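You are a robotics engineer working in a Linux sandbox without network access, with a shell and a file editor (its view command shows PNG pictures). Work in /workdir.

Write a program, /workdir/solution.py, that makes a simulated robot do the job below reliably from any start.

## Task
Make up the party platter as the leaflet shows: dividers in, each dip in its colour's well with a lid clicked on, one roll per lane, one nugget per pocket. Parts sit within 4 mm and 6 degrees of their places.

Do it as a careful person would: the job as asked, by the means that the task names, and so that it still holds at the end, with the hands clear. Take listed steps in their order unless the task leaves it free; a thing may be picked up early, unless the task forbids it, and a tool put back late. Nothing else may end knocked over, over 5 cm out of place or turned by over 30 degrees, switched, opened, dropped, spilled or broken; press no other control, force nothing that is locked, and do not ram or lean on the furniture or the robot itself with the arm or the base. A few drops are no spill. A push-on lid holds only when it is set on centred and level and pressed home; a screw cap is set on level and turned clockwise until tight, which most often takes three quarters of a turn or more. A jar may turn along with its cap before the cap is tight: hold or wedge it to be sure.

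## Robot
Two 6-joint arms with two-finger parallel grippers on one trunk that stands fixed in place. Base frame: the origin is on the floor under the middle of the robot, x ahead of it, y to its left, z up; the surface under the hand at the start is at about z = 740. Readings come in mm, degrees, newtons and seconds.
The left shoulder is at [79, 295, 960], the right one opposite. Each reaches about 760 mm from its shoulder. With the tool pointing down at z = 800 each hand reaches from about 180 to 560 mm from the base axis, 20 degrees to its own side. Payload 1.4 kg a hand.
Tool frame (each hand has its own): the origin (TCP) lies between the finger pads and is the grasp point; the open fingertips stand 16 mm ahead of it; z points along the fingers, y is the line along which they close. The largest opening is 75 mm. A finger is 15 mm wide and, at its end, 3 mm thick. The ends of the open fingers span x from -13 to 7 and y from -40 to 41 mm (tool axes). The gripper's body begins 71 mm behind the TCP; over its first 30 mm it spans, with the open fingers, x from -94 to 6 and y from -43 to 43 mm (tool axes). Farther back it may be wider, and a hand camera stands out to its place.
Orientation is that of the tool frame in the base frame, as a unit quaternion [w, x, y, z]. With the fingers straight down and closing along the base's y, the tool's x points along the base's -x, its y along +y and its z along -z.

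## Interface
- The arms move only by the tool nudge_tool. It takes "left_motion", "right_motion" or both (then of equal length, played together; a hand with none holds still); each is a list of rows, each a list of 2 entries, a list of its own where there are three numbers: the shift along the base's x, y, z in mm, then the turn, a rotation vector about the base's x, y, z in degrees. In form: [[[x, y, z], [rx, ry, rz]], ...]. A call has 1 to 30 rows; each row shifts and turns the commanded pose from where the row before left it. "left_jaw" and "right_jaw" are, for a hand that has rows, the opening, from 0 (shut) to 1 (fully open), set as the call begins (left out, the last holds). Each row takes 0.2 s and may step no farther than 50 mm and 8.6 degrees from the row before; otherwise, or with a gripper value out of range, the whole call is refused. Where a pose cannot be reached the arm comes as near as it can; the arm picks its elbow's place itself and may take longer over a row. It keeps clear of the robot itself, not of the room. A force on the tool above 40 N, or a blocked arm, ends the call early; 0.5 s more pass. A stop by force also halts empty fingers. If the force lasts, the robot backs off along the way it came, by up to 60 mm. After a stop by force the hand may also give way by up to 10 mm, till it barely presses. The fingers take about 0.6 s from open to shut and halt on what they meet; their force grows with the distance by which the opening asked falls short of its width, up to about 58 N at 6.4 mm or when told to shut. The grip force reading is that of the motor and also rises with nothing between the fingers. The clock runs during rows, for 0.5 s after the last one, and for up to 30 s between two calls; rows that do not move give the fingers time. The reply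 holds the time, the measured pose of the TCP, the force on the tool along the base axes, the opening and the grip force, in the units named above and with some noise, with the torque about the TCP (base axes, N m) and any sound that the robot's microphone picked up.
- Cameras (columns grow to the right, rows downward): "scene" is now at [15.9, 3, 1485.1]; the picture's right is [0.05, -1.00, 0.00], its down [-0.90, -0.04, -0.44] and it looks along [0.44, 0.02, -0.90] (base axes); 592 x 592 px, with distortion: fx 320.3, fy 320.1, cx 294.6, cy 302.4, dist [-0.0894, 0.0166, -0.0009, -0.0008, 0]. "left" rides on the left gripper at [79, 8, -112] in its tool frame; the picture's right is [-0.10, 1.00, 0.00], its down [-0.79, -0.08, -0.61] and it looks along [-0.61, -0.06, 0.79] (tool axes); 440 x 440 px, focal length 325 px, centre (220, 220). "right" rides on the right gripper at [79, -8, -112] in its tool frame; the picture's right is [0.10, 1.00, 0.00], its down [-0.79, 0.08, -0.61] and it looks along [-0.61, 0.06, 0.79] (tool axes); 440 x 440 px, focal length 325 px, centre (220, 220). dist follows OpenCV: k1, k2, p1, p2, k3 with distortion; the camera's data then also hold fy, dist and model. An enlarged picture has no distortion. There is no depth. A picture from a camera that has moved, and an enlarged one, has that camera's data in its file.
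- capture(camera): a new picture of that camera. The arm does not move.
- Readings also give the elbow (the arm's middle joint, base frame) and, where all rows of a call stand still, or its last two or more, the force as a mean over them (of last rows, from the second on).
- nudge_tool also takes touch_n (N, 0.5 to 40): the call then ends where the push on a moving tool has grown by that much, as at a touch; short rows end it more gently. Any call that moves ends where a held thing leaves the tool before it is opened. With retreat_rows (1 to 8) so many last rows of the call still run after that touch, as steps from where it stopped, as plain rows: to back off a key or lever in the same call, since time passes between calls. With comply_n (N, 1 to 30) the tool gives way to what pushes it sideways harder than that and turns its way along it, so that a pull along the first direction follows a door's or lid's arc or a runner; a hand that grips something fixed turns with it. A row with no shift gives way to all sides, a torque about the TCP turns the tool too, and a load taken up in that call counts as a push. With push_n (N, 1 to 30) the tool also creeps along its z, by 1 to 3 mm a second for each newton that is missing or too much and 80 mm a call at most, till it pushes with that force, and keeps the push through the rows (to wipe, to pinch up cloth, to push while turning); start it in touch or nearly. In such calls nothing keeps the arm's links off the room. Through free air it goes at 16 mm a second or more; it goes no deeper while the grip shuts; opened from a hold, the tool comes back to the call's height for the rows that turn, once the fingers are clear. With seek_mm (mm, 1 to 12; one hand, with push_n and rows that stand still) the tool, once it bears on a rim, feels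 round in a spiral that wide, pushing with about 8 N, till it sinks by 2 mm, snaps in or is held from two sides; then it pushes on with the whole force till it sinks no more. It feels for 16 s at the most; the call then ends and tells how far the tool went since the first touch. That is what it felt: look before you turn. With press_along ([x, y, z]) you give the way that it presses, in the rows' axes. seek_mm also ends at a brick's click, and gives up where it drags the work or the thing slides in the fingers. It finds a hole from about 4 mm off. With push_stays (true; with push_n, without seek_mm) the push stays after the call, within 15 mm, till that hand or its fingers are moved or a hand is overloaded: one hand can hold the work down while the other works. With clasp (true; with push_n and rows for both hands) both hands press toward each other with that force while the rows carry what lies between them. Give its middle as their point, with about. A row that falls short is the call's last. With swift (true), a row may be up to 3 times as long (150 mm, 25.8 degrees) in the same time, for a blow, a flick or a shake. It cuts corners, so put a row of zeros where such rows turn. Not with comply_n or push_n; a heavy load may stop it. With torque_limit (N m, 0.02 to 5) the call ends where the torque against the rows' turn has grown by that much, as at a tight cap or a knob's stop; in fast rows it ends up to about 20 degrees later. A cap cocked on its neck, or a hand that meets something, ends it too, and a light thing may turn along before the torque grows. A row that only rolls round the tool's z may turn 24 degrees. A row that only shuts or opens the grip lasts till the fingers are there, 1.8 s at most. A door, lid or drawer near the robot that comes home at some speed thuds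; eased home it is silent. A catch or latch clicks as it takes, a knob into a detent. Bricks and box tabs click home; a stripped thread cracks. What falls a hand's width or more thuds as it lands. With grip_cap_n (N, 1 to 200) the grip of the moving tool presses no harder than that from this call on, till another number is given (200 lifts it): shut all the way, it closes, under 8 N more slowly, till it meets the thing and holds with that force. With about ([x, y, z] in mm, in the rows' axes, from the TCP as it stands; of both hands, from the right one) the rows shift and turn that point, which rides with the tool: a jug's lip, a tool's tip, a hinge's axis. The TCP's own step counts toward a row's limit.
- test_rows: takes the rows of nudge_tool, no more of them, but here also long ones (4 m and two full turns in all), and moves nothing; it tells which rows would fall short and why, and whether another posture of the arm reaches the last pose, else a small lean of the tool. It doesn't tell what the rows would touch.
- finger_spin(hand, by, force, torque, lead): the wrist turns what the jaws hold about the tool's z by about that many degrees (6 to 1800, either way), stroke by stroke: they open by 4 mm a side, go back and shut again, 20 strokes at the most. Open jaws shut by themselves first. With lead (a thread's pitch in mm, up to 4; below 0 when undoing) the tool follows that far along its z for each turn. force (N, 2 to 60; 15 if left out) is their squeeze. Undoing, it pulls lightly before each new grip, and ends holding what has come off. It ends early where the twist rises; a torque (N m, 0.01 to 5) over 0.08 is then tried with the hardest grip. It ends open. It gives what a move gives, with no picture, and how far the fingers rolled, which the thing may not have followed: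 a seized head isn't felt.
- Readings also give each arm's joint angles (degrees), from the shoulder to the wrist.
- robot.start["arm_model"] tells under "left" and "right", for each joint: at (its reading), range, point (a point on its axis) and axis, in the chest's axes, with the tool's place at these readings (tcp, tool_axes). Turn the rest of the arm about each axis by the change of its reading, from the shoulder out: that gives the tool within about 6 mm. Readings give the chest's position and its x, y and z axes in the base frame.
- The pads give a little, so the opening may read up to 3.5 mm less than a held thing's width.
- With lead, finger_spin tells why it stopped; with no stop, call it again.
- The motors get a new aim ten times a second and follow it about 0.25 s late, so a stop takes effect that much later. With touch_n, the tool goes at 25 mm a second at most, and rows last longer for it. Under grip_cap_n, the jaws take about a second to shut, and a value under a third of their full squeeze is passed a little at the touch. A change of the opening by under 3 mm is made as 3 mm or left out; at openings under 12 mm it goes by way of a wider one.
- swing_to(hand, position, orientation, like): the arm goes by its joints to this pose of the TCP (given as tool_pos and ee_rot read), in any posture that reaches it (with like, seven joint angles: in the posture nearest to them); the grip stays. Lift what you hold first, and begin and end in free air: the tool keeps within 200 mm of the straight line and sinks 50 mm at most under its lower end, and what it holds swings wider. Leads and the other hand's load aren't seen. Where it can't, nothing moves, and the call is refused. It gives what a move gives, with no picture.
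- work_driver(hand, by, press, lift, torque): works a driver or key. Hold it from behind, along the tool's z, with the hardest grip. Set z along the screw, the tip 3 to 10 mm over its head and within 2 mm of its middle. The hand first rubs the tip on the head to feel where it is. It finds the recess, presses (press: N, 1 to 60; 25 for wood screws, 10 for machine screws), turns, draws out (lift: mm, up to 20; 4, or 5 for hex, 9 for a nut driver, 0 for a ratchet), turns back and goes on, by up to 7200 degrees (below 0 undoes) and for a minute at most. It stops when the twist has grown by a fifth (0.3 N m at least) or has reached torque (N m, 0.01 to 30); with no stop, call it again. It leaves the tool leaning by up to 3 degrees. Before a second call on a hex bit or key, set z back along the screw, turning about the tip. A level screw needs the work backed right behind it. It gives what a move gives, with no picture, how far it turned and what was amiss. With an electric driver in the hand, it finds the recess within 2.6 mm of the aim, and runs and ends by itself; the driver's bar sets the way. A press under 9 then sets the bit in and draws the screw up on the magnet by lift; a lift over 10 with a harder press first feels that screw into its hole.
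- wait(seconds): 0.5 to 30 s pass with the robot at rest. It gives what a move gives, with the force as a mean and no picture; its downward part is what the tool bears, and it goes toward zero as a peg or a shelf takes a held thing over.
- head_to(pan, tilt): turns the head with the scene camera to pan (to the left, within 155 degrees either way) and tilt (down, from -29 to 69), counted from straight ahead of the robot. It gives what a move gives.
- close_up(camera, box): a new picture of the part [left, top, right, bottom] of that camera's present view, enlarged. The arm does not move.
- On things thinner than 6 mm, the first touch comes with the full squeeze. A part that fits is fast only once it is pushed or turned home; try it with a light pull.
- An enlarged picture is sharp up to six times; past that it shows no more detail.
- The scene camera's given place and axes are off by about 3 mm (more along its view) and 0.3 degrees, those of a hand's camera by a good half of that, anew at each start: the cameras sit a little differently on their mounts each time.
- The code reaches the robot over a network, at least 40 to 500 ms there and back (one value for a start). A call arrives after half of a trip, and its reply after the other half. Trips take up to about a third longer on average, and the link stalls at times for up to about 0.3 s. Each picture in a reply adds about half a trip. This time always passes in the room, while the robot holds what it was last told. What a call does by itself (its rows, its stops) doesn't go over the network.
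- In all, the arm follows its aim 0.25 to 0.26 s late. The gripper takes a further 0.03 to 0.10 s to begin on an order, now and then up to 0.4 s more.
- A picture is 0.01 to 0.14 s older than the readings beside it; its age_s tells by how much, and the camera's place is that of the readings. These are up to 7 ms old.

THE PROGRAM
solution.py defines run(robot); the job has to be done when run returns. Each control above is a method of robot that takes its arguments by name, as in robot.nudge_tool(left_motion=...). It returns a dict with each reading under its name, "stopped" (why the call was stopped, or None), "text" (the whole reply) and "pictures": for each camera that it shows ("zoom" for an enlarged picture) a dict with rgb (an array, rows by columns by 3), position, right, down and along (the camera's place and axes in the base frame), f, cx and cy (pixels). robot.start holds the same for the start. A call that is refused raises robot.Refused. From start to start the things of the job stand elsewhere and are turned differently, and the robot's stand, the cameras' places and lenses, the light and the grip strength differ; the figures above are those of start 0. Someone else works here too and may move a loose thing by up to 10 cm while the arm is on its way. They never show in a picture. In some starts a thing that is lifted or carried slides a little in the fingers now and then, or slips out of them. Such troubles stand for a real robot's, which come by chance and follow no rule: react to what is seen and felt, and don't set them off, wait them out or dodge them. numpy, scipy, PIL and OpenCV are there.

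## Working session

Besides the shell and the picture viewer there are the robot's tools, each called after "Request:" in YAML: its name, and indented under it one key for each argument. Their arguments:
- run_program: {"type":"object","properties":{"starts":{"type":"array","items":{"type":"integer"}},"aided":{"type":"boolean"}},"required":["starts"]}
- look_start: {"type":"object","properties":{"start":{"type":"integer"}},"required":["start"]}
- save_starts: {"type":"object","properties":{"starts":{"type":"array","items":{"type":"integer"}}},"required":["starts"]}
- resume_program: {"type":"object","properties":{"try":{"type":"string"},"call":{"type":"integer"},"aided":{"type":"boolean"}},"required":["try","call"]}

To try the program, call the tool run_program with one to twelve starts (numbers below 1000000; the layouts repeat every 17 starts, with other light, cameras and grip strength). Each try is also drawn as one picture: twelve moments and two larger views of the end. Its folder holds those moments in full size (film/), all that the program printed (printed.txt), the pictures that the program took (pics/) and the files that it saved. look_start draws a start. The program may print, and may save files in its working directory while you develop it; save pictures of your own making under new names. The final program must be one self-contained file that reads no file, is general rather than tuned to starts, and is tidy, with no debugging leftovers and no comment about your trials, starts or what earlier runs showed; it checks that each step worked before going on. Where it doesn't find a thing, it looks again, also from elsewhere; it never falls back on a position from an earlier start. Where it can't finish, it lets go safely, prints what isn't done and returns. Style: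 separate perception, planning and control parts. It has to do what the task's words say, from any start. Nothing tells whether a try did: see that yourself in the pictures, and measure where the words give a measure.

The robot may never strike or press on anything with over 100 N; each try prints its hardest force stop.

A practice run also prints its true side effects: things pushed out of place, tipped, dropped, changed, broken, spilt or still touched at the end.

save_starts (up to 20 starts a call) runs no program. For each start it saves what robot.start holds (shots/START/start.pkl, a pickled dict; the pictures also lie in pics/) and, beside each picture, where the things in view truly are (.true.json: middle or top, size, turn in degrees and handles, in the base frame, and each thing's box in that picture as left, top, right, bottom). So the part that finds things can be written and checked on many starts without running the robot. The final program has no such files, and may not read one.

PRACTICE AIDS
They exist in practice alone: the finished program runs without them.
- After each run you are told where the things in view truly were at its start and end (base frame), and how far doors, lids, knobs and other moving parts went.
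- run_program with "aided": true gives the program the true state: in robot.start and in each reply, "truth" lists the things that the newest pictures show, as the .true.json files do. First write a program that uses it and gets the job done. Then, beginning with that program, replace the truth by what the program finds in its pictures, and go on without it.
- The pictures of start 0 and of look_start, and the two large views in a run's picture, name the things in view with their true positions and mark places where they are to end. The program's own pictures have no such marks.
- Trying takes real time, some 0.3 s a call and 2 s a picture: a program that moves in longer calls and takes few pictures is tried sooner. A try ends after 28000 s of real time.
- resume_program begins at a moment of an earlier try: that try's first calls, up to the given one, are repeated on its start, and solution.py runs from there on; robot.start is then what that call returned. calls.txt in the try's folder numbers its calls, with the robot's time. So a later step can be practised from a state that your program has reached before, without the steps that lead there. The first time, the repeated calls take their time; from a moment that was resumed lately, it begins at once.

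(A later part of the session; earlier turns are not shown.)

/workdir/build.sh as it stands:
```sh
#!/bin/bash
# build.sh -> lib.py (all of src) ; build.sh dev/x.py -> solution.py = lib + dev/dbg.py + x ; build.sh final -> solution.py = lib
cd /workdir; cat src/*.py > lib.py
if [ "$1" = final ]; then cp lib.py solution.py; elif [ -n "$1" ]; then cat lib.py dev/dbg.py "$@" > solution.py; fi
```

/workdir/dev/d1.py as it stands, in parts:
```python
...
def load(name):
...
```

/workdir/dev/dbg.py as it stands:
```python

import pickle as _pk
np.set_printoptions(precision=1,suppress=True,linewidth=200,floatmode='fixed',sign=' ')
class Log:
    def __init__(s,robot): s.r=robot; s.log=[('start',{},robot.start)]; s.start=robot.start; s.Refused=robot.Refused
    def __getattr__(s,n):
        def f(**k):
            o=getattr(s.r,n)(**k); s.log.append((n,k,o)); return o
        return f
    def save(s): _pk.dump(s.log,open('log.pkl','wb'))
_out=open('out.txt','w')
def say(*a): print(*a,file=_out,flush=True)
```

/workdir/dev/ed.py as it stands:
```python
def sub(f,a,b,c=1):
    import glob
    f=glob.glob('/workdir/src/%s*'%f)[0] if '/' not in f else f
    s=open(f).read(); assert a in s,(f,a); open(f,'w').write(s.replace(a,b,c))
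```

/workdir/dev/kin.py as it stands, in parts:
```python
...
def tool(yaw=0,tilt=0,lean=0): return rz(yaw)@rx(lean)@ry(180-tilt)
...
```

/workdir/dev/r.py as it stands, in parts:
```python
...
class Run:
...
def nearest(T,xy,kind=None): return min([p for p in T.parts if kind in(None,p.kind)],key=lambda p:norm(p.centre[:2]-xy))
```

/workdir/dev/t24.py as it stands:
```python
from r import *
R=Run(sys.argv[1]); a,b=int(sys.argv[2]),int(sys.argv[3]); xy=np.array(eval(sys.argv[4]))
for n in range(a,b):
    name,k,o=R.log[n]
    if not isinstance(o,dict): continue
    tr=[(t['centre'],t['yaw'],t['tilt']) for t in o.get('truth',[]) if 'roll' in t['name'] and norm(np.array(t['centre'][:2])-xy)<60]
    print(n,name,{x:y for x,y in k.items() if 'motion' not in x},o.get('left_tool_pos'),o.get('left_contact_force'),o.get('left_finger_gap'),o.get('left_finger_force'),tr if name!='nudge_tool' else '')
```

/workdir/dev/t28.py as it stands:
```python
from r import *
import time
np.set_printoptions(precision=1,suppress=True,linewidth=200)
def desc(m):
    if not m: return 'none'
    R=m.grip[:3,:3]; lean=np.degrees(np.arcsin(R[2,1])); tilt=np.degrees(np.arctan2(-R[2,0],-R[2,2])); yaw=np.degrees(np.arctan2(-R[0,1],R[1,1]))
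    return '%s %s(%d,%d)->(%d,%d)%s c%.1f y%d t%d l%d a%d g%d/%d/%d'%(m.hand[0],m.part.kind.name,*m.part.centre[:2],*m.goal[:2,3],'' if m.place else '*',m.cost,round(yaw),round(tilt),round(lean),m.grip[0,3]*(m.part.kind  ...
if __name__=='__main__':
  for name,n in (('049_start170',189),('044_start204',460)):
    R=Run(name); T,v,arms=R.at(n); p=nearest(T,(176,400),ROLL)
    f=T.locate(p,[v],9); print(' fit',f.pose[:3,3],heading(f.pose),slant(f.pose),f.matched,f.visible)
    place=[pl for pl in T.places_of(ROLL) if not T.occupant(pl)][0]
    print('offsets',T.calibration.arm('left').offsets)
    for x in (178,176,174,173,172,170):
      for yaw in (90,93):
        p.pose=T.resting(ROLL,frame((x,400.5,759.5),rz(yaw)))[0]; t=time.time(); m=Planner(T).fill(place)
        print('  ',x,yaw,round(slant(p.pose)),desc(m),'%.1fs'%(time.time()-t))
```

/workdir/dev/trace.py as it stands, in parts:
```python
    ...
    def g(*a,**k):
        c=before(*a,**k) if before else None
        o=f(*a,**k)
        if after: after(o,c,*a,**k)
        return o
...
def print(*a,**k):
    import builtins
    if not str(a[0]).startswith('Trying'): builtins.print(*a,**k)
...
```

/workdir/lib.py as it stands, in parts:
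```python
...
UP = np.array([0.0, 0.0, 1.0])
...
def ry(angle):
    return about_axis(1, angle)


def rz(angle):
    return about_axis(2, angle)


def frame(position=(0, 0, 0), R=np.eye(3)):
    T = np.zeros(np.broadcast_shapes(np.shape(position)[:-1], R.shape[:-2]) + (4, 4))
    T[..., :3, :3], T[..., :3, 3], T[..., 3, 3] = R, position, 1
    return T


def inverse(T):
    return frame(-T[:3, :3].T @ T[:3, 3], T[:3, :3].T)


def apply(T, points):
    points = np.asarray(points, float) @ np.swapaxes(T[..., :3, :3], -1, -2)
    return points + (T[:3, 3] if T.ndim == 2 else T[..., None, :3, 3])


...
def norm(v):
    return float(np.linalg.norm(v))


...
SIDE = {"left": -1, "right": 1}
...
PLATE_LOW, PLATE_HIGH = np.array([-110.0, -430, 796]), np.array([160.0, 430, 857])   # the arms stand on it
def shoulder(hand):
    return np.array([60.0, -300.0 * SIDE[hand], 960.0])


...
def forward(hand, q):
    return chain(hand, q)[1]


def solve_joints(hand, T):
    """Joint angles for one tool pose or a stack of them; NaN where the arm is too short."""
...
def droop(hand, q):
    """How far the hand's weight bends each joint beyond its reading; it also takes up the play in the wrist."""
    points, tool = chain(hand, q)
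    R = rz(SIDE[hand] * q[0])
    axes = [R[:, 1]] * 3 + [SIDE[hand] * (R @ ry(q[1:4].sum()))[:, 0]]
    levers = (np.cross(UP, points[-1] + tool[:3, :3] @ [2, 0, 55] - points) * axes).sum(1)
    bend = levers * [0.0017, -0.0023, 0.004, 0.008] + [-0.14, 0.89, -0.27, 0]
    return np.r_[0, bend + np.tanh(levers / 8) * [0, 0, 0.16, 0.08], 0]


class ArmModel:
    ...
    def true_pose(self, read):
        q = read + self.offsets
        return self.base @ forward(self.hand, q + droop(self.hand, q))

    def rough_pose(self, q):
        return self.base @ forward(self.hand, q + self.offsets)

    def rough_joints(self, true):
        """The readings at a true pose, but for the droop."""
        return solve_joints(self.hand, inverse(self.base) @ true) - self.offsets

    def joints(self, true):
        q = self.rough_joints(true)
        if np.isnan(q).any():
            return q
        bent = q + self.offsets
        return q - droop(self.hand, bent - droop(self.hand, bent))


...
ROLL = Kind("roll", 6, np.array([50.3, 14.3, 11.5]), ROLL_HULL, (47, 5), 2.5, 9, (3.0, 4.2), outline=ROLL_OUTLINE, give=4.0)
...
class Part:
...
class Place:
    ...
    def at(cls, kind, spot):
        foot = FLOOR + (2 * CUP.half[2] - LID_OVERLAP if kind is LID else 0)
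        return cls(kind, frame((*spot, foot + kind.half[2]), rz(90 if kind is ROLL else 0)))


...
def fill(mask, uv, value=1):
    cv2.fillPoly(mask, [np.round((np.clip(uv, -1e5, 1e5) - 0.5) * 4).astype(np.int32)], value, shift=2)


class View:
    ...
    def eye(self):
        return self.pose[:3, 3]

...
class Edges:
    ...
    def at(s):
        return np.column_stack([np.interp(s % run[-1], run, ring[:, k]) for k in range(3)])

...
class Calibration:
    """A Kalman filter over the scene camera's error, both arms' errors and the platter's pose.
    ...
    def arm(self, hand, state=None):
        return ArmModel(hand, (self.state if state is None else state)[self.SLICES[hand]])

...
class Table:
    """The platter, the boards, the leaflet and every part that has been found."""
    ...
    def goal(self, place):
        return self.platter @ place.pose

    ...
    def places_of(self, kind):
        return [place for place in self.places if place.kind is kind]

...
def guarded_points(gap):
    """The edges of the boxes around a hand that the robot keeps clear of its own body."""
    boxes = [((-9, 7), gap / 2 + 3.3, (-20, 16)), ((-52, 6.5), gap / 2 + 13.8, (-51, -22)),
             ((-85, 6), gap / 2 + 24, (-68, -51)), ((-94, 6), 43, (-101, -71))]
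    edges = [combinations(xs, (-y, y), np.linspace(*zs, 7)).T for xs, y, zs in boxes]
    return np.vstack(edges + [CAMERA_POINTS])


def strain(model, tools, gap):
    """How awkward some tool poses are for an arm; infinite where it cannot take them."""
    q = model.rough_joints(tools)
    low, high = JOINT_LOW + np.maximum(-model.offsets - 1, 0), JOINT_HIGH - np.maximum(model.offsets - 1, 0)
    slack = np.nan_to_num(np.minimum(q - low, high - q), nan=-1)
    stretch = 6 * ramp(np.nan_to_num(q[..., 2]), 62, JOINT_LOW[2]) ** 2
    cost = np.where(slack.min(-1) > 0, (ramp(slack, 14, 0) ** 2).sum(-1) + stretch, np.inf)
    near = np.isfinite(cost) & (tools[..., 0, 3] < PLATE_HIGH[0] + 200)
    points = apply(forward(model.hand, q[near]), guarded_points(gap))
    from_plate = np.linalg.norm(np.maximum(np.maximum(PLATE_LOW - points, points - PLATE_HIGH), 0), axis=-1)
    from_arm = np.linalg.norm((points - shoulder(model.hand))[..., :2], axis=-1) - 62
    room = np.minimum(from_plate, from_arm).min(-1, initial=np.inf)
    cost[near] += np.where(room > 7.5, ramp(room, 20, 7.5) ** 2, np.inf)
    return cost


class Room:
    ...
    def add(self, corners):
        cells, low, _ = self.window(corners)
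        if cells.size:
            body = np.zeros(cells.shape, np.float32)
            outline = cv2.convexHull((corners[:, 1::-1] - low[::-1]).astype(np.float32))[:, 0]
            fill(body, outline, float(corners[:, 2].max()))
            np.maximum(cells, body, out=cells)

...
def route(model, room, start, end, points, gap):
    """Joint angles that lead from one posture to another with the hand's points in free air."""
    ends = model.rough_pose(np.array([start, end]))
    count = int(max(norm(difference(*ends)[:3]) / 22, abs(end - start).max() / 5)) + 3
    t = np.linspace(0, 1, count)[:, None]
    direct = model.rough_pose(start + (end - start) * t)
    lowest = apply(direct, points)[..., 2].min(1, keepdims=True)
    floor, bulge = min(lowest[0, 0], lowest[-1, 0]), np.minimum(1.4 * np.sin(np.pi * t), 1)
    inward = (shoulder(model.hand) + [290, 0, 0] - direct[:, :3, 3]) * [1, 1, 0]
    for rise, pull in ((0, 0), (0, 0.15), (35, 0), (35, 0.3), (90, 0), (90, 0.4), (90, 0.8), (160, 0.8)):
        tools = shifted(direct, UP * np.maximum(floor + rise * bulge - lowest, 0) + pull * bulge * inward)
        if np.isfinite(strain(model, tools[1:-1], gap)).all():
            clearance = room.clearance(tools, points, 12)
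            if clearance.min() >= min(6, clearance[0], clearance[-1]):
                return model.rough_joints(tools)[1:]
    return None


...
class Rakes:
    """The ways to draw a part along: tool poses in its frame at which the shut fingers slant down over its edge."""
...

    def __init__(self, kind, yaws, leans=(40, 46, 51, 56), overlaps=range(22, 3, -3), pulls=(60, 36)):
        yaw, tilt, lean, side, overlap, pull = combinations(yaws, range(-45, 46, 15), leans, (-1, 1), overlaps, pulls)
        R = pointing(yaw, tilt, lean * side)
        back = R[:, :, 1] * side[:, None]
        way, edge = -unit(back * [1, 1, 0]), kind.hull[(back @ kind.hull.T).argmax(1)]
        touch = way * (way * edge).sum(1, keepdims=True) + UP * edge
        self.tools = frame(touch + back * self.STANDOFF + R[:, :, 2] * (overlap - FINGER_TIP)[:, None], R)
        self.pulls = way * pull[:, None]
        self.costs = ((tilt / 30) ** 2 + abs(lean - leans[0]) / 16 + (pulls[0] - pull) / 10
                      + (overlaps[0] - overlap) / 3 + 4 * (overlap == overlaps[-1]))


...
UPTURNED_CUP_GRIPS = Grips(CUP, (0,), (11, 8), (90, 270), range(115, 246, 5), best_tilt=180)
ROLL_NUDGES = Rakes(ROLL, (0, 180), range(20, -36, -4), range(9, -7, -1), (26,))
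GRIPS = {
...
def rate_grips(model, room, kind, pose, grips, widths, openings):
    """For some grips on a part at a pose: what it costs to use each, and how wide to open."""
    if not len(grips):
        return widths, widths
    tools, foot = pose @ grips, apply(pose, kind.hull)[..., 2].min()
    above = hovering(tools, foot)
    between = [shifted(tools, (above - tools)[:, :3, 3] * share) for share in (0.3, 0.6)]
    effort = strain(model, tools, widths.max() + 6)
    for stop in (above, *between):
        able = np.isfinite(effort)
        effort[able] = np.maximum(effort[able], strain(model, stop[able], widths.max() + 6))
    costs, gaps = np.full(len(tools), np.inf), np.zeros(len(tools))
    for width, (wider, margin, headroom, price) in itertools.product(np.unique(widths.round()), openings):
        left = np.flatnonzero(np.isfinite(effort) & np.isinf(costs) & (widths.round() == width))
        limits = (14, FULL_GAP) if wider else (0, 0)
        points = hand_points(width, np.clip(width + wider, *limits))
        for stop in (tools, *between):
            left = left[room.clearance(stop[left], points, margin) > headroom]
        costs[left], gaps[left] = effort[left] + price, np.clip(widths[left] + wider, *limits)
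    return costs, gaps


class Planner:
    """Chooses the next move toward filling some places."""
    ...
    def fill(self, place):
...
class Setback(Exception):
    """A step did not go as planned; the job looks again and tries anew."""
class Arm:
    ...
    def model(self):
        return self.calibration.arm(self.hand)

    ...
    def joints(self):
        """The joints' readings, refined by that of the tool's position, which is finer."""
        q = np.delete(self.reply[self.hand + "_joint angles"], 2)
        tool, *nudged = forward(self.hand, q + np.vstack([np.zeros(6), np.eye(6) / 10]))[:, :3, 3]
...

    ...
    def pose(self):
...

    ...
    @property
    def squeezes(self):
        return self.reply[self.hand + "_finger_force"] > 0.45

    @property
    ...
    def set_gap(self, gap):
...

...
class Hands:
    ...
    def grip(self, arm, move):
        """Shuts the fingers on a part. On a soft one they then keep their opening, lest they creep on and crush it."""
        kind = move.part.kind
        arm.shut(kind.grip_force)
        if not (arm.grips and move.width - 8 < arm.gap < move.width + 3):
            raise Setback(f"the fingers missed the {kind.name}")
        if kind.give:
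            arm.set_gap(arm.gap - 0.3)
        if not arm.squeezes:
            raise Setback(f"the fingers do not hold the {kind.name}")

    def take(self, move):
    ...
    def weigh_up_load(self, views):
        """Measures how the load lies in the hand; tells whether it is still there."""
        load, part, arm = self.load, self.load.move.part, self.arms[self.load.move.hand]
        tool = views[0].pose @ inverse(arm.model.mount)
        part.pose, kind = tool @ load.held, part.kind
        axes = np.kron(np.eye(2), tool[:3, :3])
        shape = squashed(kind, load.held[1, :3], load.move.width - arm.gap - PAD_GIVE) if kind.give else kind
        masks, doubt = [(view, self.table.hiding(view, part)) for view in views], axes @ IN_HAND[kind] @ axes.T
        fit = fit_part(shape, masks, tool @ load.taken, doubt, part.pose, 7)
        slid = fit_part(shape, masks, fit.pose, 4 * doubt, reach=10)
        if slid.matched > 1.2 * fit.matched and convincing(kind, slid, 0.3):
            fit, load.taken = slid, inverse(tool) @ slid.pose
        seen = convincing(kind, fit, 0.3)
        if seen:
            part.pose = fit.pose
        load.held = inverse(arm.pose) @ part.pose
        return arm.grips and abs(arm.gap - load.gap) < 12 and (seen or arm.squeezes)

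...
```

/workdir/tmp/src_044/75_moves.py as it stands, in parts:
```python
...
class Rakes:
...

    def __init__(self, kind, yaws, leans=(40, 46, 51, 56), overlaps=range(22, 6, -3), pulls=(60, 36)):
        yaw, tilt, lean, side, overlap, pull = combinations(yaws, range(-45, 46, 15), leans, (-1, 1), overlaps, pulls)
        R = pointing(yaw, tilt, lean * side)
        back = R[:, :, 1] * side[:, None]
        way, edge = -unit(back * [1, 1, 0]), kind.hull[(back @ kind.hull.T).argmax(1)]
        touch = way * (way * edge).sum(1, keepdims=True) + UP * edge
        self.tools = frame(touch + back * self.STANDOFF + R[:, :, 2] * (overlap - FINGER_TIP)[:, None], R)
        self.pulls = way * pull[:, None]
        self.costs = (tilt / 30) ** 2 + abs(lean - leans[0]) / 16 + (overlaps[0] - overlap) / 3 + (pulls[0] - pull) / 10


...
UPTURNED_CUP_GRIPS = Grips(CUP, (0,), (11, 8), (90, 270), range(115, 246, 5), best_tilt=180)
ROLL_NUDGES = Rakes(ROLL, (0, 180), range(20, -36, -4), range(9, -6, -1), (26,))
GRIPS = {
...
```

```bash
cd /workdir/dev; cat > t32.py <<'EOF'
from t28 import *
R=Run('051_start306'); T,v,arms=R.at(430); p=nearest(T,(176,400),ROLL); model=T.calibration.arm('left')
p.pose=frame((175,400.5,759.5),rz(90))
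for lean in (46,51,56):
  for ov in (7,10,13):
    rk=Rakes(ROLL,(180,),(lean,),(ov,),(36,))
    for t,pl in zip(p.pose@rk.tools,rk.pulls@p.pose[:3,:3].T):
        if pl[0]>0 and abs(t[2,0])<.1:
            q=model.rough_joints(t); F=forward('left',q); g=guarded_points(6); pts=apply(F,g)
            d=np.linalg.norm(np.maximum(np.maximum(PLATE_LOW-pts,pts-PLATE_HIGH),0),axis=-1); k=d.argmin()
            F2=forward('left',model.joints(t)); pts2=apply(F2,guarded_points(0)); d2=np.linalg.norm(np.maximum(np.maximum(PLATE_LOW-pts2,pts2-PLATE_HIGH),0),axis=-1)
            print(lean,ov,'tip',apply(t,[[0,0,16]])[0],'read tip',apply(F,[[0,0,16]])[0],'d %.1f'%d[k],g[k],pts[k],'exact, gap 0: %.1f'%d2.min())
EOF
python3 t32.py; for r in 044_start204 039_start153 038_start85 035_start68 033_start51; do echo $r; sed -n '/MOVE l roll(17/,$p' ../runs/$r/out.txt | cut -c1-150 | grep -m5 "MOVE\|down"; done; ls
```

```text
46 7 tip [ 154.8  400.5  767.8] read tip [ 151.3  402.9  767.7] d 5.5 [-52.0 -16.8 -22.0] [ 165.5  350.0  805.5] exact, gap 0: 11.4
46 10 tip [ 152.7  400.5  765.7] read tip [ 149.1  402.9  765.6] d 3.3 [-52.0 -16.8 -22.0] [ 163.3  350.0  803.4] exact, gap 0: 9.2
46 13 tip [ 150.5  400.5  763.6] read tip [ 146.9  402.9  763.6] d 1.1 [-52.0 -16.8 -22.0] [ 161.1  350.0  801.4] exact, gap 0: 7.1
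51 7 tip [ 154.9  400.5  768.6] read tip [ 151.1  402.8  768.1] d 8.6 [-52.0 -16.8 -22.0] [ 168.6  349.9  804.5] exact, gap 0: 14.1
51 10 tip [ 152.5  400.5  766.8] read tip [ 148.8  402.8  766.3] d 6.3 [-52.0 -16.8 -22.0] [ 166.3  349.9  802.7] exact, gap 0: 12.1
51 13 tip [ 150.2  400.5  764.9] read tip [ 146.4  402.8  764.4] d 3.9 [-52.0 -16.8 -22.0] [ 163.9  349.9  800.9] exact, gap 0: 9.8
56 7 tip [ 155.0  400.5  769.5] read tip [ 151.0  402.7  768.5] d 11.4 [-9.0 -6.3 -8.0] [ 167.1  393.1  787.1] exact, gap 0: 15.2
56 10 tip [ 152.5  400.5  767.8] read tip [ 148.5  402.7  766.9] d 9.1 [-52.0 -16.8 -22.0] [ 169.1  349.8  801.7] exact, gap 0: 14.9
56 13 tip [ 150.0  400.5  766.1] read tip [ 146.0  402.7  765.3] d 6.6 [-52.0 -16.8 -22.0] [ 166.6  349.8  800.1] exact, gap 0: 12.4
044_start204
#458 t992 MOVE l roll(176,402)->(212,402)* c11.0 y180 t0 l-51 a0 g0/0/0
  down #468 8 miss [-0.8  0.3  0.7  0.1  0.0  0.0] 
#474 t1033 MOVE l roll(194,397)->(425,275)* c8.6 y0 t0 l18 a0 g28/44/37
  down #484 8 miss [ 0.9 -0.2 -0.2  0.0  0.1 -0.3] 
  down #497 8 miss [-0.5 -0.1 -0.8  0.0 -0.0  0.0] 
039_start153
#436 t1015 MOVE l roll(176,400)->(212,399)* c11.1 y180 t0 l-51 a0 g0/0/0
  down #446 8 miss [ 0.3  0.2  0.0  0.1 -0.1  0.1] 
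#454 t1066 MOVE l roll(180,400)->(240,398)* c7.0 y180 t0 l-46 a0 g0/0/0
  down #464 8 miss [ 1.1  0.3 -0.0  0.1  0.1  0.1] 
#472 t1113 MOVE l roll(208,396)->(250,88) c3.9 y0 t0 l6 a0 g28/43/33
038_start85
#447 t963 MOVE l roll(176,400)->(236,401)* c7.7 y180 t0 l-46 a0 g0/0/0
#449 t970 MOVE l roll(175,403)->(211,404)* c11.3 y180 t0 l-51 a0 g0/0/0
  down #459 8 miss [-0.0  0.5  0.5 -0.0  0.2  0.1] 
#468 t1016 MOVE l roll(181,401)->(241,397)* c7.2 y180 t15 l-46 a1 g0/0/0
  down #478 8 miss [-0.7 -0.3 -0.1 -0.2  0.0 -0.1] 
035_start68
#444 t1065 MOVE l roll(176,399)->(236,401)* c7.4 y180 t0 l-46 a0 g0/0/0
#446 t1072 MOVE l roll(177,403)->(236,405)* c8.1 y180 t0 l-51 a0 g0/0/0
  down #456 8 miss [-0.4 -0.2  0.3  0.1  0.2 -0.1] 
#465 t1125 MOVE l roll(186,401)->(246,396)* c4.8 y0 t0 l46 a0 g0/0/0
  down #475 8 miss [-1.4 -1.1 -0.6 -0.2 -0.0 -0.1] 
033_start51
#522 t1287 MOVE l roll(176,400)->(236,402)* c7.4 y180 t0 l-46 a0 g0/0/0
#524 t1294 MOVE l roll(176,403)->(236,405)* c8.9 y180 t0 l-51 a0 g0/0/0
  down #534 8 miss [-0.9 -0.9 -0.5 -0.0 -0.2 -0.1] 
#543 t1347 MOVE l roll(181,401)->(241,397)* c7.2 y0 t0 l46 a0 g0/0/0
#545 t1355 MOVE l roll(180,402)->(240,399)* c7.8 y180 t0 l-46 a0 g0/0/0
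a1.py
a2.py
a3.py
a4.py
a5.py
a6.py
a7.py
a8.py
c1.py
c2.py
c3.py
c4.py
c5.py
c6.py
c7.py
c8.py
d1.py
d2.py
d3.py
d4.py
d5.py
data.py
dbg.py
ds.py
e.py
e1.py
e2.py
e20.py
e21.py
e22.py
e23.py
e3.py
e4.py
ed.py
f1.py
f2.py
f3.py
f4.py
f5.py
f6.py
f7.py
f8.py
g1.py
g2.py
h1.py
h2.py
h3.py
h4.py
h5.py
kin.py
l.py
mk.py
mont.py
n1.py
n10.py
n2.py
n3.py
n4.py
n5.py
n6.py
n7.py
n8.py
n9.py
p1.py
p2.py
p3.py
p4.py
p5.py
p6.py
p7.py
p8.py
p9.py
r.py
s.sh
slips.py
slips2.py
st.py
t1.py
t10.py
t11.py
t12.py
t13.py
t14.py
t16.py
t17.py
t18.py
t19.py
t2.py
t20.py
t21.py
t22.py
t23.py
t24.py
t25.py
t26.py
t27.py
t28.py
t29.py
t3.py
t30.py
t31.py
t32.py
t4.py
t5.py
t6.py
t7.py
t8.py
t9.py
trace.py
trk.py
u.sh
v.py
v1.py
v2.py
vis.py
w.py
w2.py
x0.py
x1.py
x10.py
x11.py
x12.py
x13.py
x14.py
x15.py
x16.py
x2.py
x3.py
x3a.py
x3b.py
x3c.py
x4.py
x5.py
x6.py
x7.py
x8.py
x9.py
y1.py
y10.py
y11.py
y2.py
y3.py
y4.py
y5.py
y6.py
y7.py
y8.py
y9.py
```

```bash
cd /workdir/dev; python3 t24.py 051_start308 354 364 "(495,469)" | cut -c1-150;  python3 t24.py 051_start310 420 430 "(529,476)" | cut -c1-150; python3 t24.py 051_start314 540 558 "(389,216)" | cut -c1-150; sed -n '/^#344 t723/,+12p' ../runs/051_start308/out.txt | cut -c1-160; python3 - <<'EOF'
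import pickle
s=pickle.load(open('/workdir/runs/051_start308/log.pkl','rb'))[0][2]
print([j['range'] for j in s['arm_model']['left']['joints']] if 'joints' in s['arm_model']['left'] else s['arm_model']['left'])
EOF
```

```text
354 nudge_tool {} [493.7, 473.1, 774.4] [-1.3, 0.3, 0.6] 44.4 0.1 
355 nudge_tool {'grip_cap_n': 2.5, 'left_jaw': 0.0} [493.3, 473.8, 773.1] [0.1, -1.0, 0.6] 23.6 5.0 
356 nudge_tool {'left_jaw': 0.3106666666666667} [493.3, 473.8, 773.1] [0.8, 0.5, 1.3] 23.6 4.9 
357 nudge_tool {} [488.0, 472.2, 821.5] [0.1, -0.4, 0.1] 23.6 4.6 
358 nudge_tool {} [495.6, 427.5, 823.3] [-1.2, 0.2, -0.3] 23.6 5.1 
359 nudge_tool {} [495.6, 427.6, 823.5] [0.6, 0.0, 0.0] 23.6 5.5 
360 capture {'camera': 'left'} None None None None [([496.0, 426.0, 810.0], -86.0, 2)]
361 nudge_tool {} [268.7, 461.1, 1043.2] [0.5, -0.3, 0.5] 23.6 4.9 
362 close_up {'camera': 'scene', 'box': [210, 261, 362, 414]} None None None None []
363 close_up {'camera': 'scene', 'box': [52, 203, 257, 408]} None None None None []
420 nudge_tool {} [533.8, 476.5, 771.0] [0.1, -0.4, -0.4] 43.7 0.0 
421 nudge_tool {'grip_cap_n': 2.5, 'left_jaw': 0.0} [532.9, 476.2, 767.8] [1.2, 0.6, -0.5] 23.2 5.3 
422 nudge_tool {'left_jaw': 0.3053333333333333} [532.9, 476.2, 767.8] [0.2, -1.0, -0.3] 23.2 5.5 
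423 nudge_tool {} [533.3, 476.0, 830.0] [4.1, 1.4, 0.4] 23.2 5.3 
424 nudge_tool {} [428.0, 185.1, 851.5] [-0.2, 0.2, 0.0] 23.0 5.1 
425 nudge_tool {} [428.0, 185.0, 851.6] [0.9, 0.4, 0.2] 23.0 4.8 
426 capture {'camera': 'left'} None None None None []
427 nudge_tool {} [266.3, 462.8, 1042.9] [0.5, -0.5, -0.9] 23.0 4.8 
428 close_up {'camera': 'scene', 'box': [228, 238, 359, 368]} None None None None []
429 close_up {'camera': 'scene', 'box': [92, 176, 268, 352]} None None None None []
540 nudge_tool {} [386.6, 214.6, 807.0] [-0.1, 0.0, 0.4] 44.0 0.1 
541 nudge_tool {} [387.2, 213.7, 800.8] [0.0, 0.7, 0.6] 44.0 0.0 
542 nudge_tool {} [386.3, 214.6, 794.9] [-0.7, 0.0, 0.6] 44.0 0.1 
543 nudge_tool {} [386.1, 214.4, 791.1] [-0.3, 0.9, 1.5] 44.0 0.0 
544 nudge_tool {'grip_cap_n': 2.5, 'left_jaw': 0.0} [384.4, 214.3, 790.0] [0.1, -0.2, 0.5] 23.3 5.3 
545 nudge_tool {'left_jaw': 0.30666666666666664} [384.4, 214.3, 790.0] [0.4, -0.6, 0.5] 23.3 5.4 
546 nudge_tool {} [391.3, 217.9, 842.1] [0.7, -1.1, -1.5] 23.3 5.6 
547 nudge_tool {} [339.2, 128.2, 826.6] [0.0, -0.1, -0.1] 23.3 5.4 
548 capture {'camera': 'left'} None None None None []
549 nudge_tool {} [340.4, 140.2, 799.6] [0.4, -0.4, 0.9] 23.3 5.7 
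550 nudge_tool {} [339.8, 140.0, 793.5] [-0.8, -0.1, 0.3] 23.3 4.9 
551 nudge_tool {} [339.2, 140.4, 788.6] [-0.9, 0.5, 1.0] 23.3 5.1 
552 nudge_tool {} [339.9, 140.4, 787.0] [0.0, 0.0, -0.1] 23.3 4.8 
553 nudge_tool {} [338.8, 139.9, 781.3] [-1.2, 0.4, 0.4] 23.1 5.1 
554 nudge_tool {} [339.8, 141.3, 778.4] [-0.7, 0.5, 0.2] 23.1 4.0 
555 nudge_tool {} [339.5, 140.9, 778.6] [0.1, 0.5, 0.2] 23.1 4.8 
556 capture {'camera': 'left'} None None None None []
557 nudge_tool {} [339.5, 142.1, 833.3] [-0.1, 0.2, -1.6] 23.1 4.4 
#344 t723 MOVE l roll(495,469)->(410,139) c1.3 y180 t0 l0 a0 g28/44/33
  seen #346 [-1.4  2.5  0.7 -1.1 -7.7 -0.8] (120, 124) ERR [ 0.3  1.2 -0.4] yaw 0 tilt 2
  down #354 8 miss [-0.2 -0.6  0.3 -0.2  0.1 -0.0] 
  shut 23.6 5.0
#358 SETBACK the left arm was stopped: stopped in row 4 (left hand): the held thing left the tool; the commanded pose is now the measured one (120, 124)
  held #360 [-1.5  0.1  1.2 -0.1  0.7  0.4] ('roll', 76, 79) platter (54, 61) ERR [ 0.3 -1.1 -0.8] yaw -0 tilt 2
#364 survey [2, 3, 3, 6, 6]
  held #366 [-0.1  0.4 -1.0 -0.1 -0.4  0.0] ('roll', 65, 68) platter (62, 68) ERR [ 0.6 -1.5  0.2] yaw -1 tilt 5
  down #373 7 miss [-0.9  0.4 -0.3  0.1  0.1 -0.2] 
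  put #376 (118, 123) [-1.7  0.4 -0.1] [ 1.7  1.5] ERR [ 1.4 -1.3 -0.6] yaw 0 tilt 0
#376 t789 MOVE l roll(375,405)->(370,139) c2.1 y180 t0 l0 a-14 g28/44/33
  seen #378 [-1.0  1.9  0.5 -1.0 -0.1 -0.3] (125, 128) ERR [ 0.2  0.6 -0.3] yaw 0 tilt 0
  down #386 8 miss [ 0.7  0.7  0.0 -0.2 -0.1  0.0] 
{'at': [11.65, 7.25, 0.0, 94.26, 78.51, 89.85, 11.66], 'range': [[-148.0, 173.0], [-88.0, 118.0], [0.0, 0.0], [2.0, 175.0], [-88.0, 88.0], [2.0, 178.0], [-118.0, 118.0]], 'point': [[60.0, 300.0, -40.9], [79.6, 295.9, 0.0], [79.6, 295.9, 0.0], [112.2, 289.2, 261.9], [359.1, 238.3, 271.8], [397.7, 230.3, 197.8], [359.0, 238.2, 162.5]], 'axis': [[0.0, 0.0, -1.0], [0.202, 0.9794, 0.0], [0.0, 0.0, 0.0], [0.202, 0.9794, 0.0], [0.202, 0.9794, 0.0], [0.9794, -0.202, -0.0003], [0.0008, 0.0025, 1.0]], 'slides': [False, False, False, False, False, False, False], 'tcp': [314.9, 237.9, 31.5], 'tool_axes': [[-1.0, -0.0002, 0.0008], [-0.0002, 1.0, -0.0025], [-0.0008, -0.0025, -1.0]]}
```

```bash
cd /workdir; cp lib.py tmp/lib_051.py; cp -r src tmp/src_051; grep -n "rough_" src/*.py; python3 - <<'EOF'
import sys; sys.path[:0]=['dev']
from ed import *
sub('20','''    R = rz(SIDE[hand] * q[0])
    axes = [R[:, 1]] * 3 + [SIDE[hand] * (R @ ry(q[1:4].sum()))[:, 0]]
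    levers = (np.cross(UP, points[-1] + tool[:3, :3] @ [2, 0, 55] - points) * axes).sum(1)
    bend = levers * [0.0017, -0.0023, 0.004, 0.008] + [-0.14, 0.89, -0.27, 0]
    return np.r_[0, bend + np.tanh(levers / 8) * [0, 0, 0.16, 0.08], 0]
''','''    R = rz(SIDE[hand] * q[..., 0])
    axes = [R[..., 1]] * 3 + [SIDE[hand] * (R @ ry(q[..., 1:4].sum(-1)))[..., 0]]
    levers = (np.cross(UP, points[-1] + tool[..., :3, :3] @ [2, 0, 55] - points) * axes).sum(-1).T
    bend = levers * [0.0017, -0.0023, 0.004, 0.008] + [-0.14, 0.89, -0.27, 0]
    return (bend + np.tanh(levers / 8) * [0, 0, 0.16, 0.08]) @ np.eye(6)[1:5]
''')
sub('20','''    def rough_pose(self, q):
        return self.base @ forward(self.hand, q + self.offsets)

    def rough_joints(self, true):
        """The readings at a true pose, but for the droop."""
        return solve_joints(self.hand, inverse(self.base) @ true) - self.offsets

    def joints(self, true):
        q = self.rough_joints(true)
        if np.isnan(q).any():
            return q
        bent = q + self.offsets
        return q - droop(self.hand, bent - droop(self.hand, bent))
''','''    def joints(self, true):
        """The readings at one true pose or a stack of them; NaN where the arm is too short."""
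        bent = solve_joints(self.hand, inverse(self.base) @ true)
        return bent - droop(self.hand, bent - droop(self.hand, bent)) - self.offsets
''')
sub('70','q = model.rough_joints(tools)','q = model.joints(tools)')
sub('70','ends = model.rough_pose(','ends = model.true_pose(')
sub('70','direct = model.rough_pose(','direct = model.true_pose(')
sub('70','''        if np.isfinite(strain(model, tools[1:-1], gap)).all():
''','''        able = np.isfinite(strain(model, tools[:-1], gap))
        if able[1 if able[0] else 3:].all():
''')
sub('70','return model.rough_joints(tools)[1:]','return model.joints(tools[1:])')
sub('70','''    """Joint angles that lead from one posture to another with the hand's points in free air."""''','''    """Joint angles that lead from one posture to another with the hand's points in free air.

    An arm that starts beyond its limits has the first few steps to get back within them.
    """''')
sub('75','''    effort = strain(model, tools, widths.max() + 6)
''','''    gap = widths.max() + 6 * widths.any()
    effort = strain(model, tools, gap)
''')
sub('75','strain(model, stop[able], widths.max() + 6))','strain(model, stop[able], gap))')
sub('75','overlaps=range(22, 3, -3), pulls=(60, 36)','overlaps=range(22, 6, -3), pulls=(60, 36)')
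sub('75','''        self.costs = ((tilt / 30) ** 2 + abs(lean - leans[0]) / 16 + (pulls[0] - pull) / 10
                      + (overlaps[0] - overlap) / 3 + 4 * (overlap == overlaps[-1]))
''','''        self.costs = (tilt / 30) ** 2 + abs(lean - leans[0]) / 16 + (overlaps[0] - overlap) / 3 + (pulls[0] - pull) / 10
''')
sub('75','range(9, -7, -1), (26,))','range(9, -6, -1), (26,))')
sub('80','''    def squeezes(self):
        return self.reply[self.hand + "_finger_force"] > 0.45
''','''    def squeeze(self):
        return float(self.reply[self.hand + "_finger_force"])
''')
sub('85','''        """Shuts the fingers on a part. On a soft one they then keep their opening, lest they creep on and crush it."""''',
'''        """Shuts the fingers on a part. A soft one that lies askew gives way: they must not creep on and crush it."""''')
sub('85','''        if kind.give:
            arm.set_gap(arm.gap - 0.3)
        if not arm.squeezes:
            raise Setback(f"the fingers do not hold the {kind.name}")
''','''        if kind.give and arm.gap < move.width - kind.give and arm.squeeze < 1.2 * kind.grip_force:
            arm.set_gap(arm.gap - 0.3)
''')
sub('85','(seen or arm.squeezes)','(seen or arm.squeeze > 0.45)')
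EOF
./build.sh; cd dev; cat > t33.py <<'EOF'
# planner regression: per layout, best move per loose part, old lib vs new lib
import sys,importlib.util,pickle,glob,time,numpy as np
np.set_printoptions(precision=1,suppress=True,linewidth=200)
def load(p,n):
    sp=importlib.util.spec_from_file_location(n,p); m=importlib.util.module_from_spec(sp); sys.modules[n]=m; sp.loader.exec_module(m); return m
A,B=load(sys.argv[1],'A'),load('/workdir/lib.py','B')
def desc(L,m):
    if not m: return 'none'
    R=m.grip[:3,:3]; lean=np.degrees(np.arcsin(R[2,1])); tilt=np.degrees(np.arctan2(-R[2,0],-R[2,2])); yaw=np.degrees(np.arctan2(-R[0,1],R[1,1]))
    tip=L.apply(m.part.pose@m.grip,[[0,0,16]])[0]
    return '%s->(%d,%d)%s c%.1f y%d t%d l%d a%d g%d/%d z%.0f'%(m.hand[0],*m.goal[:2,3],'' if m.place else '*',m.cost,round(yaw),round(tilt),round(lean),m.grip[0,3]*(m.part.kind in(L.ROLL,L.DIVIDER)),m.width,m.pick_gap,tip[2])
runs={}
for d in sorted(glob.glob('/workdir/runs/03[89]_*')+glob.glob('/workdir/runs/044_*')+glob.glob('/workdir/runs/051_*')): runs[int(d.split('start')[1])%17]=d
tt={A:0,B:0}
for lay,d in sorted(runs.items()):
    if len(sys.argv)>2 and str(lay) not in sys.argv[2:]: continue
    dev=pickle.load(open(d+'/dev.pkl','rb')); v=next(v for v in dev['views'] if len(v[4])==20); out={}
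    for L in (A,B):
        K={k.name:k for k,_ in L.LEAFLET_STEPS}; out[L]=[]
        for i,(kn,pose,h) in enumerate(v[4]):
            c=L.Calibration(); c.state=v[2].copy(); T=L.Table(c); T.boards,T.leaflet,T.clips,hues=dev['world']
            T.parts=[L.Part(K[k],p,h) for k,p,h in v[4]]; part=T.parts[i]
            for p,h in zip(T.places,hues): p.hue=h
            suits=T.suits; T.suits=lambda q,pl: suits(q,pl) and q is part
            places=[pl for pl in T.places_of(part.kind) if suits(part,pl)]; t=time.time()
            m=L.Planner(T).fill(places[-1] if kn!='nugget' else places[4]); tt[L]+=time.time()-t
            out[L].append((kn,pose[:2,3],m.cost if m else np.inf,desc(L,m)))
    for a,b in zip(out[A],out[B]):
        if not abs(a[2]-b[2])<1.0: print(lay,a[0],a[1].round(),'|',a[3],'|',b[3])
print(tt.values(),sorted(runs))
EOF
python3 t33.py /workdir/tmp/lib_051.py
```

```text
src/20_robot.py:105:    def rough_pose(self, q):
src/20_robot.py:108:    def rough_joints(self, true):
src/20_robot.py:113:        q = self.rough_joints(true)
src/70_room.py:40:    q = model.rough_joints(tools)
src/70_room.py:126:    ends = model.rough_pose(np.array([start, end]))
src/70_room.py:129:    direct = model.rough_pose(start + (end - start) * t)
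src/70_room.py:138:                return model.rough_joints(tools)[1:]
0 roll [176. 400.] | l->(425,225)* c28.6 y180 t10 l-36 a32 g27/34 z759 | l->(250,88) c23.6 y180 t0 l-36 a30 g27/34 z759
2 nugget [203. 268.] | l->(352,-45) c9.2 y45 t-10 l0 a0 g42/51 z754 | l->(425,325)* c8.1 y165 t-20 l7 a0 g37/52 z756
3 roll [197. 299.] | l->(266,31) c6.4 y180 t0 l-18 a0 g28/44 z759 | l->(266,31) c4.4 y180 t0 l-12 a0 g28/43 z757
3 nugget [198. 168.] | r->(188,108)* c6.9 y75 t-15 l40 a0 g0/0 z762 | r->(364,-153) c10.4 y90 t0 l0 a0 g48/63 z754
4 nugget [192. 303.] | l->(321,-57) c7.6 y15 t-20 l-7 a0 g37/52 z756 | l->(321,-57) c5.8 y15 t-30 l0 a0 g37/52 z755
5 nugget [191. 289.] | r->(186,229)* c6.8 y75 t-15 l40 a0 g0/0 z762 | l->(342,-29) c9.7 y15 t-30 l-7 a0 g37/46 z756
6 nugget [186. 335.] | l->(244,320)* c4.8 y165 t0 l46 a0 g0/0 z761 | l->(245,336)* c1.9 y0 t0 l-46 a0 g0/0 z755
14 nugget [178. 356.] | l->(207,334)* c11.1 y150 t0 l56 a0 g0/0 z769 | l->(207,334)* c7.8 y150 t0 l51 a0 g0/0 z764
16 nugget [185. 325.] | l->(245,330)* c5.4 y180 t0 l-40 a0 g0/0 z759 | l->(379,-46) c9.4 y-135 t-20 l0 a0 g42/57 z754
dict_values([67.4561288356781, 74.12402725219727]) [0, 1, 2, 3, 4, 5, 6, 7, 8, 9, 10, 12, 13, 14, 15, 16]
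```

```bash
cd /workdir/dev; cat > t34.py <<'EOF'
from r import *
import glob
np.set_printoptions(precision=1,suppress=True,linewidth=200)
rows=[]
for d in sorted(glob.glob('/workdir/runs/0[2345]*')):
    try: L=pickle.load(open(d+'/log.pkl','rb'))
    except Exception: continue
    for i,(name,k,o) in enumerate(L):
        if name!='nudge_tool' or not isinstance(o,dict): continue
        h='left' if 'left_motion' in k else 'right'
        if o[h+'_tool_pos'][0]>300 and 'out of reach' not in o['text']: continue
        q=np.delete(o[h+'_joint angles'],2); g=guarded_points(o[h+'_finger_gap']); pts=apply(forward(h,q),g)
        dp=np.linalg.norm(np.maximum(np.maximum(PLATE_LOW-pts,pts-PLATE_HIGH),0),axis=-1); da=np.linalg.norm((pts-shoulder(h))[:,:2],axis=-1)-62
        oo='out of reach' in o['text']
        if oo or min(dp.min(),da.min())<9: rows.append((min(dp.min(),da.min()),oo,d[14:],i,'plate' if dp.min()<da.min() else 'arm',g[np.minimum(dp,da).argmin()],o[h+'_finger_gap'],q))
seen=set()
for r in sorted(rows,key=lambda r:r[0]):
    key=(r[2],r[1],r[3]//15)
    if key in seen: continue
    seen.add(key); print('%.1f'%r[0],*r[1:])
EOF
python3 t34.py | head -50
```

```text
1.7 False 041_start10 758 plate [  91.0    9.9 -105.0] 48.2 [-38.9   9.4 144.3   8.1  89.7  -0.6]
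3.8 False 039_start155 1480 plate [  91.0   -9.9 -105.0] 66.2 [-39.0   8.2 144.2   8.9  90.0  -0.9]
5.3 False 048_start172 180 plate [  6.5  35.9 -22.0] 44.2 [-60.1  18.7 127.4  51.5  78.6  32.2]
5.6 False 039_start153 482 plate [  6.0  45.9 -51.0] 43.8 [-37.9  12.0 145.7  25.5  96.5  41.4]
5.8 False 027_start21 416 plate [  7.0  24.7  16.0] 42.7 [-61.2  21.2 124.2  55.8  80.1  27.5]
6.1 False 039_start156 481 plate [-85.0  45.9 -51.0] 43.7 [   5.1    7.5  152.1   35.2  108.5  101.7]
6.1 True 027_start23 504 plate [  6.5  25.3 -26.8] 23.0 [-57.1   0.6 141.4  37.2  90.6  38.3]
6.3 False 027_start23 505 plate [  6.5  25.3 -26.8] 23.0 [-57.2   0.6 141.4  37.2  90.6  38.3]
6.3 False 027_start20 514 plate [-85.0  45.3 -51.0] 42.6 [   5.2    7.7  152.0   35.3  107.8  101.5]
6.6 False 025_start0 674 plate [  6.0  45.5 -51.0] 43.1 [-40.0  16.0 140.9  30.2 101.0  46.2]
6.7 False 025_startg 327 plate [  91.0    0.0 -103.0] 14.2 [-12.9   6.1 149.3  13.4  87.9 -17.9]
6.7 False 033_start51 574 plate [  6.0  46.0 -51.0] 43.9 [-35.2  12.5 145.2  26.1 101.4  44.0]
6.7 False 044_start208 491 plate [  7.0  25.2  16.0] 43.9 [-54.7  21.2 128.0  46.5  89.6  35.8]
6.7 True 025_startg 326 plate [  91.0    0.0 -103.0] 3.2 [-12.9   6.1 149.3  13.4  88.0 -17.9]
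7.0 False 051_start310 473 plate [  7.0  25.2  16.0] 43.7 [-58.0  28.8 122.6  53.0  83.9  32.8]
7.0 False 033_start36 417 plate [  6.0 -46.1 -51.0] 44.2 [ -19.8   10.5  149.8   32.2   92.1 -106.2]
7.1 False 024_start4 526 plate [-85.0 -45.7 -51.0] 43.4 [ -25.0   13.1  146.6   35.2   95.9 -114.9]
7.2 False 039_start156 742 plate [  6.5 -41.4 -22.0] 55.1 [ 48.2  40.2 114.5  55.0  93.2  -3.8]
7.2 False 039_start153 477 plate [  6.0  45.9 -51.0] 43.8 [-37.6   8.0 143.8  31.8  96.5  42.0]
7.3 False 026_startd 554 plate [  6.0 -49.6 -68.0] 51.2 [ -25.5    0.6  152.3   38.8   59.1 -111.0]
7.4 False 048_start172 178 plate [  6.5  35.9 -22.0] 44.2 [-59.5  19.2 127.3  50.8  78.8  32.1]
7.4 False 038_start85 489 plate [  7.0  25.1  10.0] 43.5 [-54.6  26.1 125.7  47.6  87.2  28.8]
7.5 False 034_start53 499 plate [  6.0 -45.7 -51.0] 43.4 [ -20.0   10.2  149.7   32.6   91.9 -106.6]
7.5 False 039_start156 156 plate [  6.0 -57.2 -68.0] 66.4 [-16.5  -1.5 155.2  22.4  89.0  49.5]
7.5 False 044_start208 469 plate [  7.0  25.4   4.0] 44.3 [-58.1  30.6 122.7  50.8  84.3  32.3]
7.6 False 034_start54 985 plate [  7.0 -31.2  16.0] 55.7 [ 48.1  36.9 112.5  60.4  93.0  -3.5]
7.8 False 024_start4 524 plate [-85.0 -45.7 -51.0] 43.4 [ -25.2   11.8  145.5   38.3   95.9 -114.7]
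7.8 False 051_start308 461 plate [  6.0 -45.9 -51.0] 43.8 [ -19.2   10.3  149.5   33.1   91.9 -105.8]
7.8 False 034_start55 496 plate [  7.0  25.1  10.0] 43.5 [-58.0  29.4 122.9  51.6  84.1  32.6]
7.8 False 044_start206 491 plate [  6.0  45.8 -51.0] 43.6 [-40.7  16.0 141.3  33.2  96.5  53.3]
8.0 False 028_start45 692 plate [  6.0 -49.4 -68.0] 50.8 [  5.4 -13.8 160.9  23.3  81.0 -69.3]
8.0 False 038_start91 503 plate [  6.5  35.6 -22.0] 43.6 [-53.6   6.3 136.2  42.0  95.2  42.3]
8.0 False 024_start3 1113 plate [-85.0  45.5 -51.0] 43.1 [   4.5    6.7  151.8   35.9  107.2  100.1]
8.1 False 027_start21 516 plate [-94.0 -43.0 -76.0] 22.7 [ 52.7  13.1 139.9  27.1  94.3 -40.1]
8.2 False 028_start50 120 plate [  6.0  57.0 -51.0] 66.0 [ 67.6  62.9  54.4  64.8  85.6  97.7]
8.3 False 048_start174 164 plate [  7.0  25.4  16.0] 44.3 [-62.5  27.3 122.4  52.0  80.6  26.5]
8.3 False 038_start89 459 plate [  6.5  35.9 -22.0] 44.2 [-57.4  27.5 122.2  54.5  83.8  32.8]
8.4 False 026_startd 558 plate [  6.0 -49.6 -68.0] 51.2 [ -25.5    5.4  153.9   32.0   59.0 -111.1]
8.4 False 034_start54 991 plate [  6.5 -41.7 -22.0] 55.7 [ 47.9  41.5 113.8  54.8  93.1  -3.5]
8.5 False 044_start204 484 plate [  6.0  45.8 -51.0] 43.5 [-33.8  17.4 140.3  34.5 105.2  53.4]
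8.6 False 038_start87 661 plate [  6.0 -50.0 -51.0] 51.9 [ 35.3  32.9 132.6  44.1  99.5 -34.3]
8.6 False 034_start57 457 plate [  7.0  25.2  16.0] 43.7 [-62.7  10.5 133.4  44.7  85.3  32.6]
8.8 False 044_start201 686 plate [  7.0  29.2  16.0] 51.9 [-31.2  20.9 132.6  52.6  80.2  22.8]
8.8 False 034_start54 631 plate [-85.0  45.9 -51.0] 43.7 [   5.5    8.0  151.5   35.3  108.0  101.5]
8.9 False 034_start55 494 plate [  7.0  25.1  16.0] 43.5 [-57.7  28.7 122.2  53.2  83.9  32.7]
8.9 False 035_start67 131 plate [  6.0  57.1 -51.0] 66.2 [ 67.5  62.6  54.3  64.9  85.6  98.3]
9.0 False 044_start203 130 plate [  6.0  57.0 -51.0] 66.0 [ 67.5  63.1  53.5  65.6  85.5  98.0]
9.0 False 044_start208 463 plate [  7.0  25.4  16.0] 44.3 [-57.3  24.1 120.8  59.3  84.0  33.2]
9.0 False 025_start6 626 plate [  6.5  35.3 -22.0] 43.0 [-52.9   6.7 135.5  42.4  95.5  42.6]
21.0 True 044_start208 483 plate [  6.5  35.8 -22.0] 43.9 [-51.1  11.7 128.2  52.5  85.1  35.1]
```

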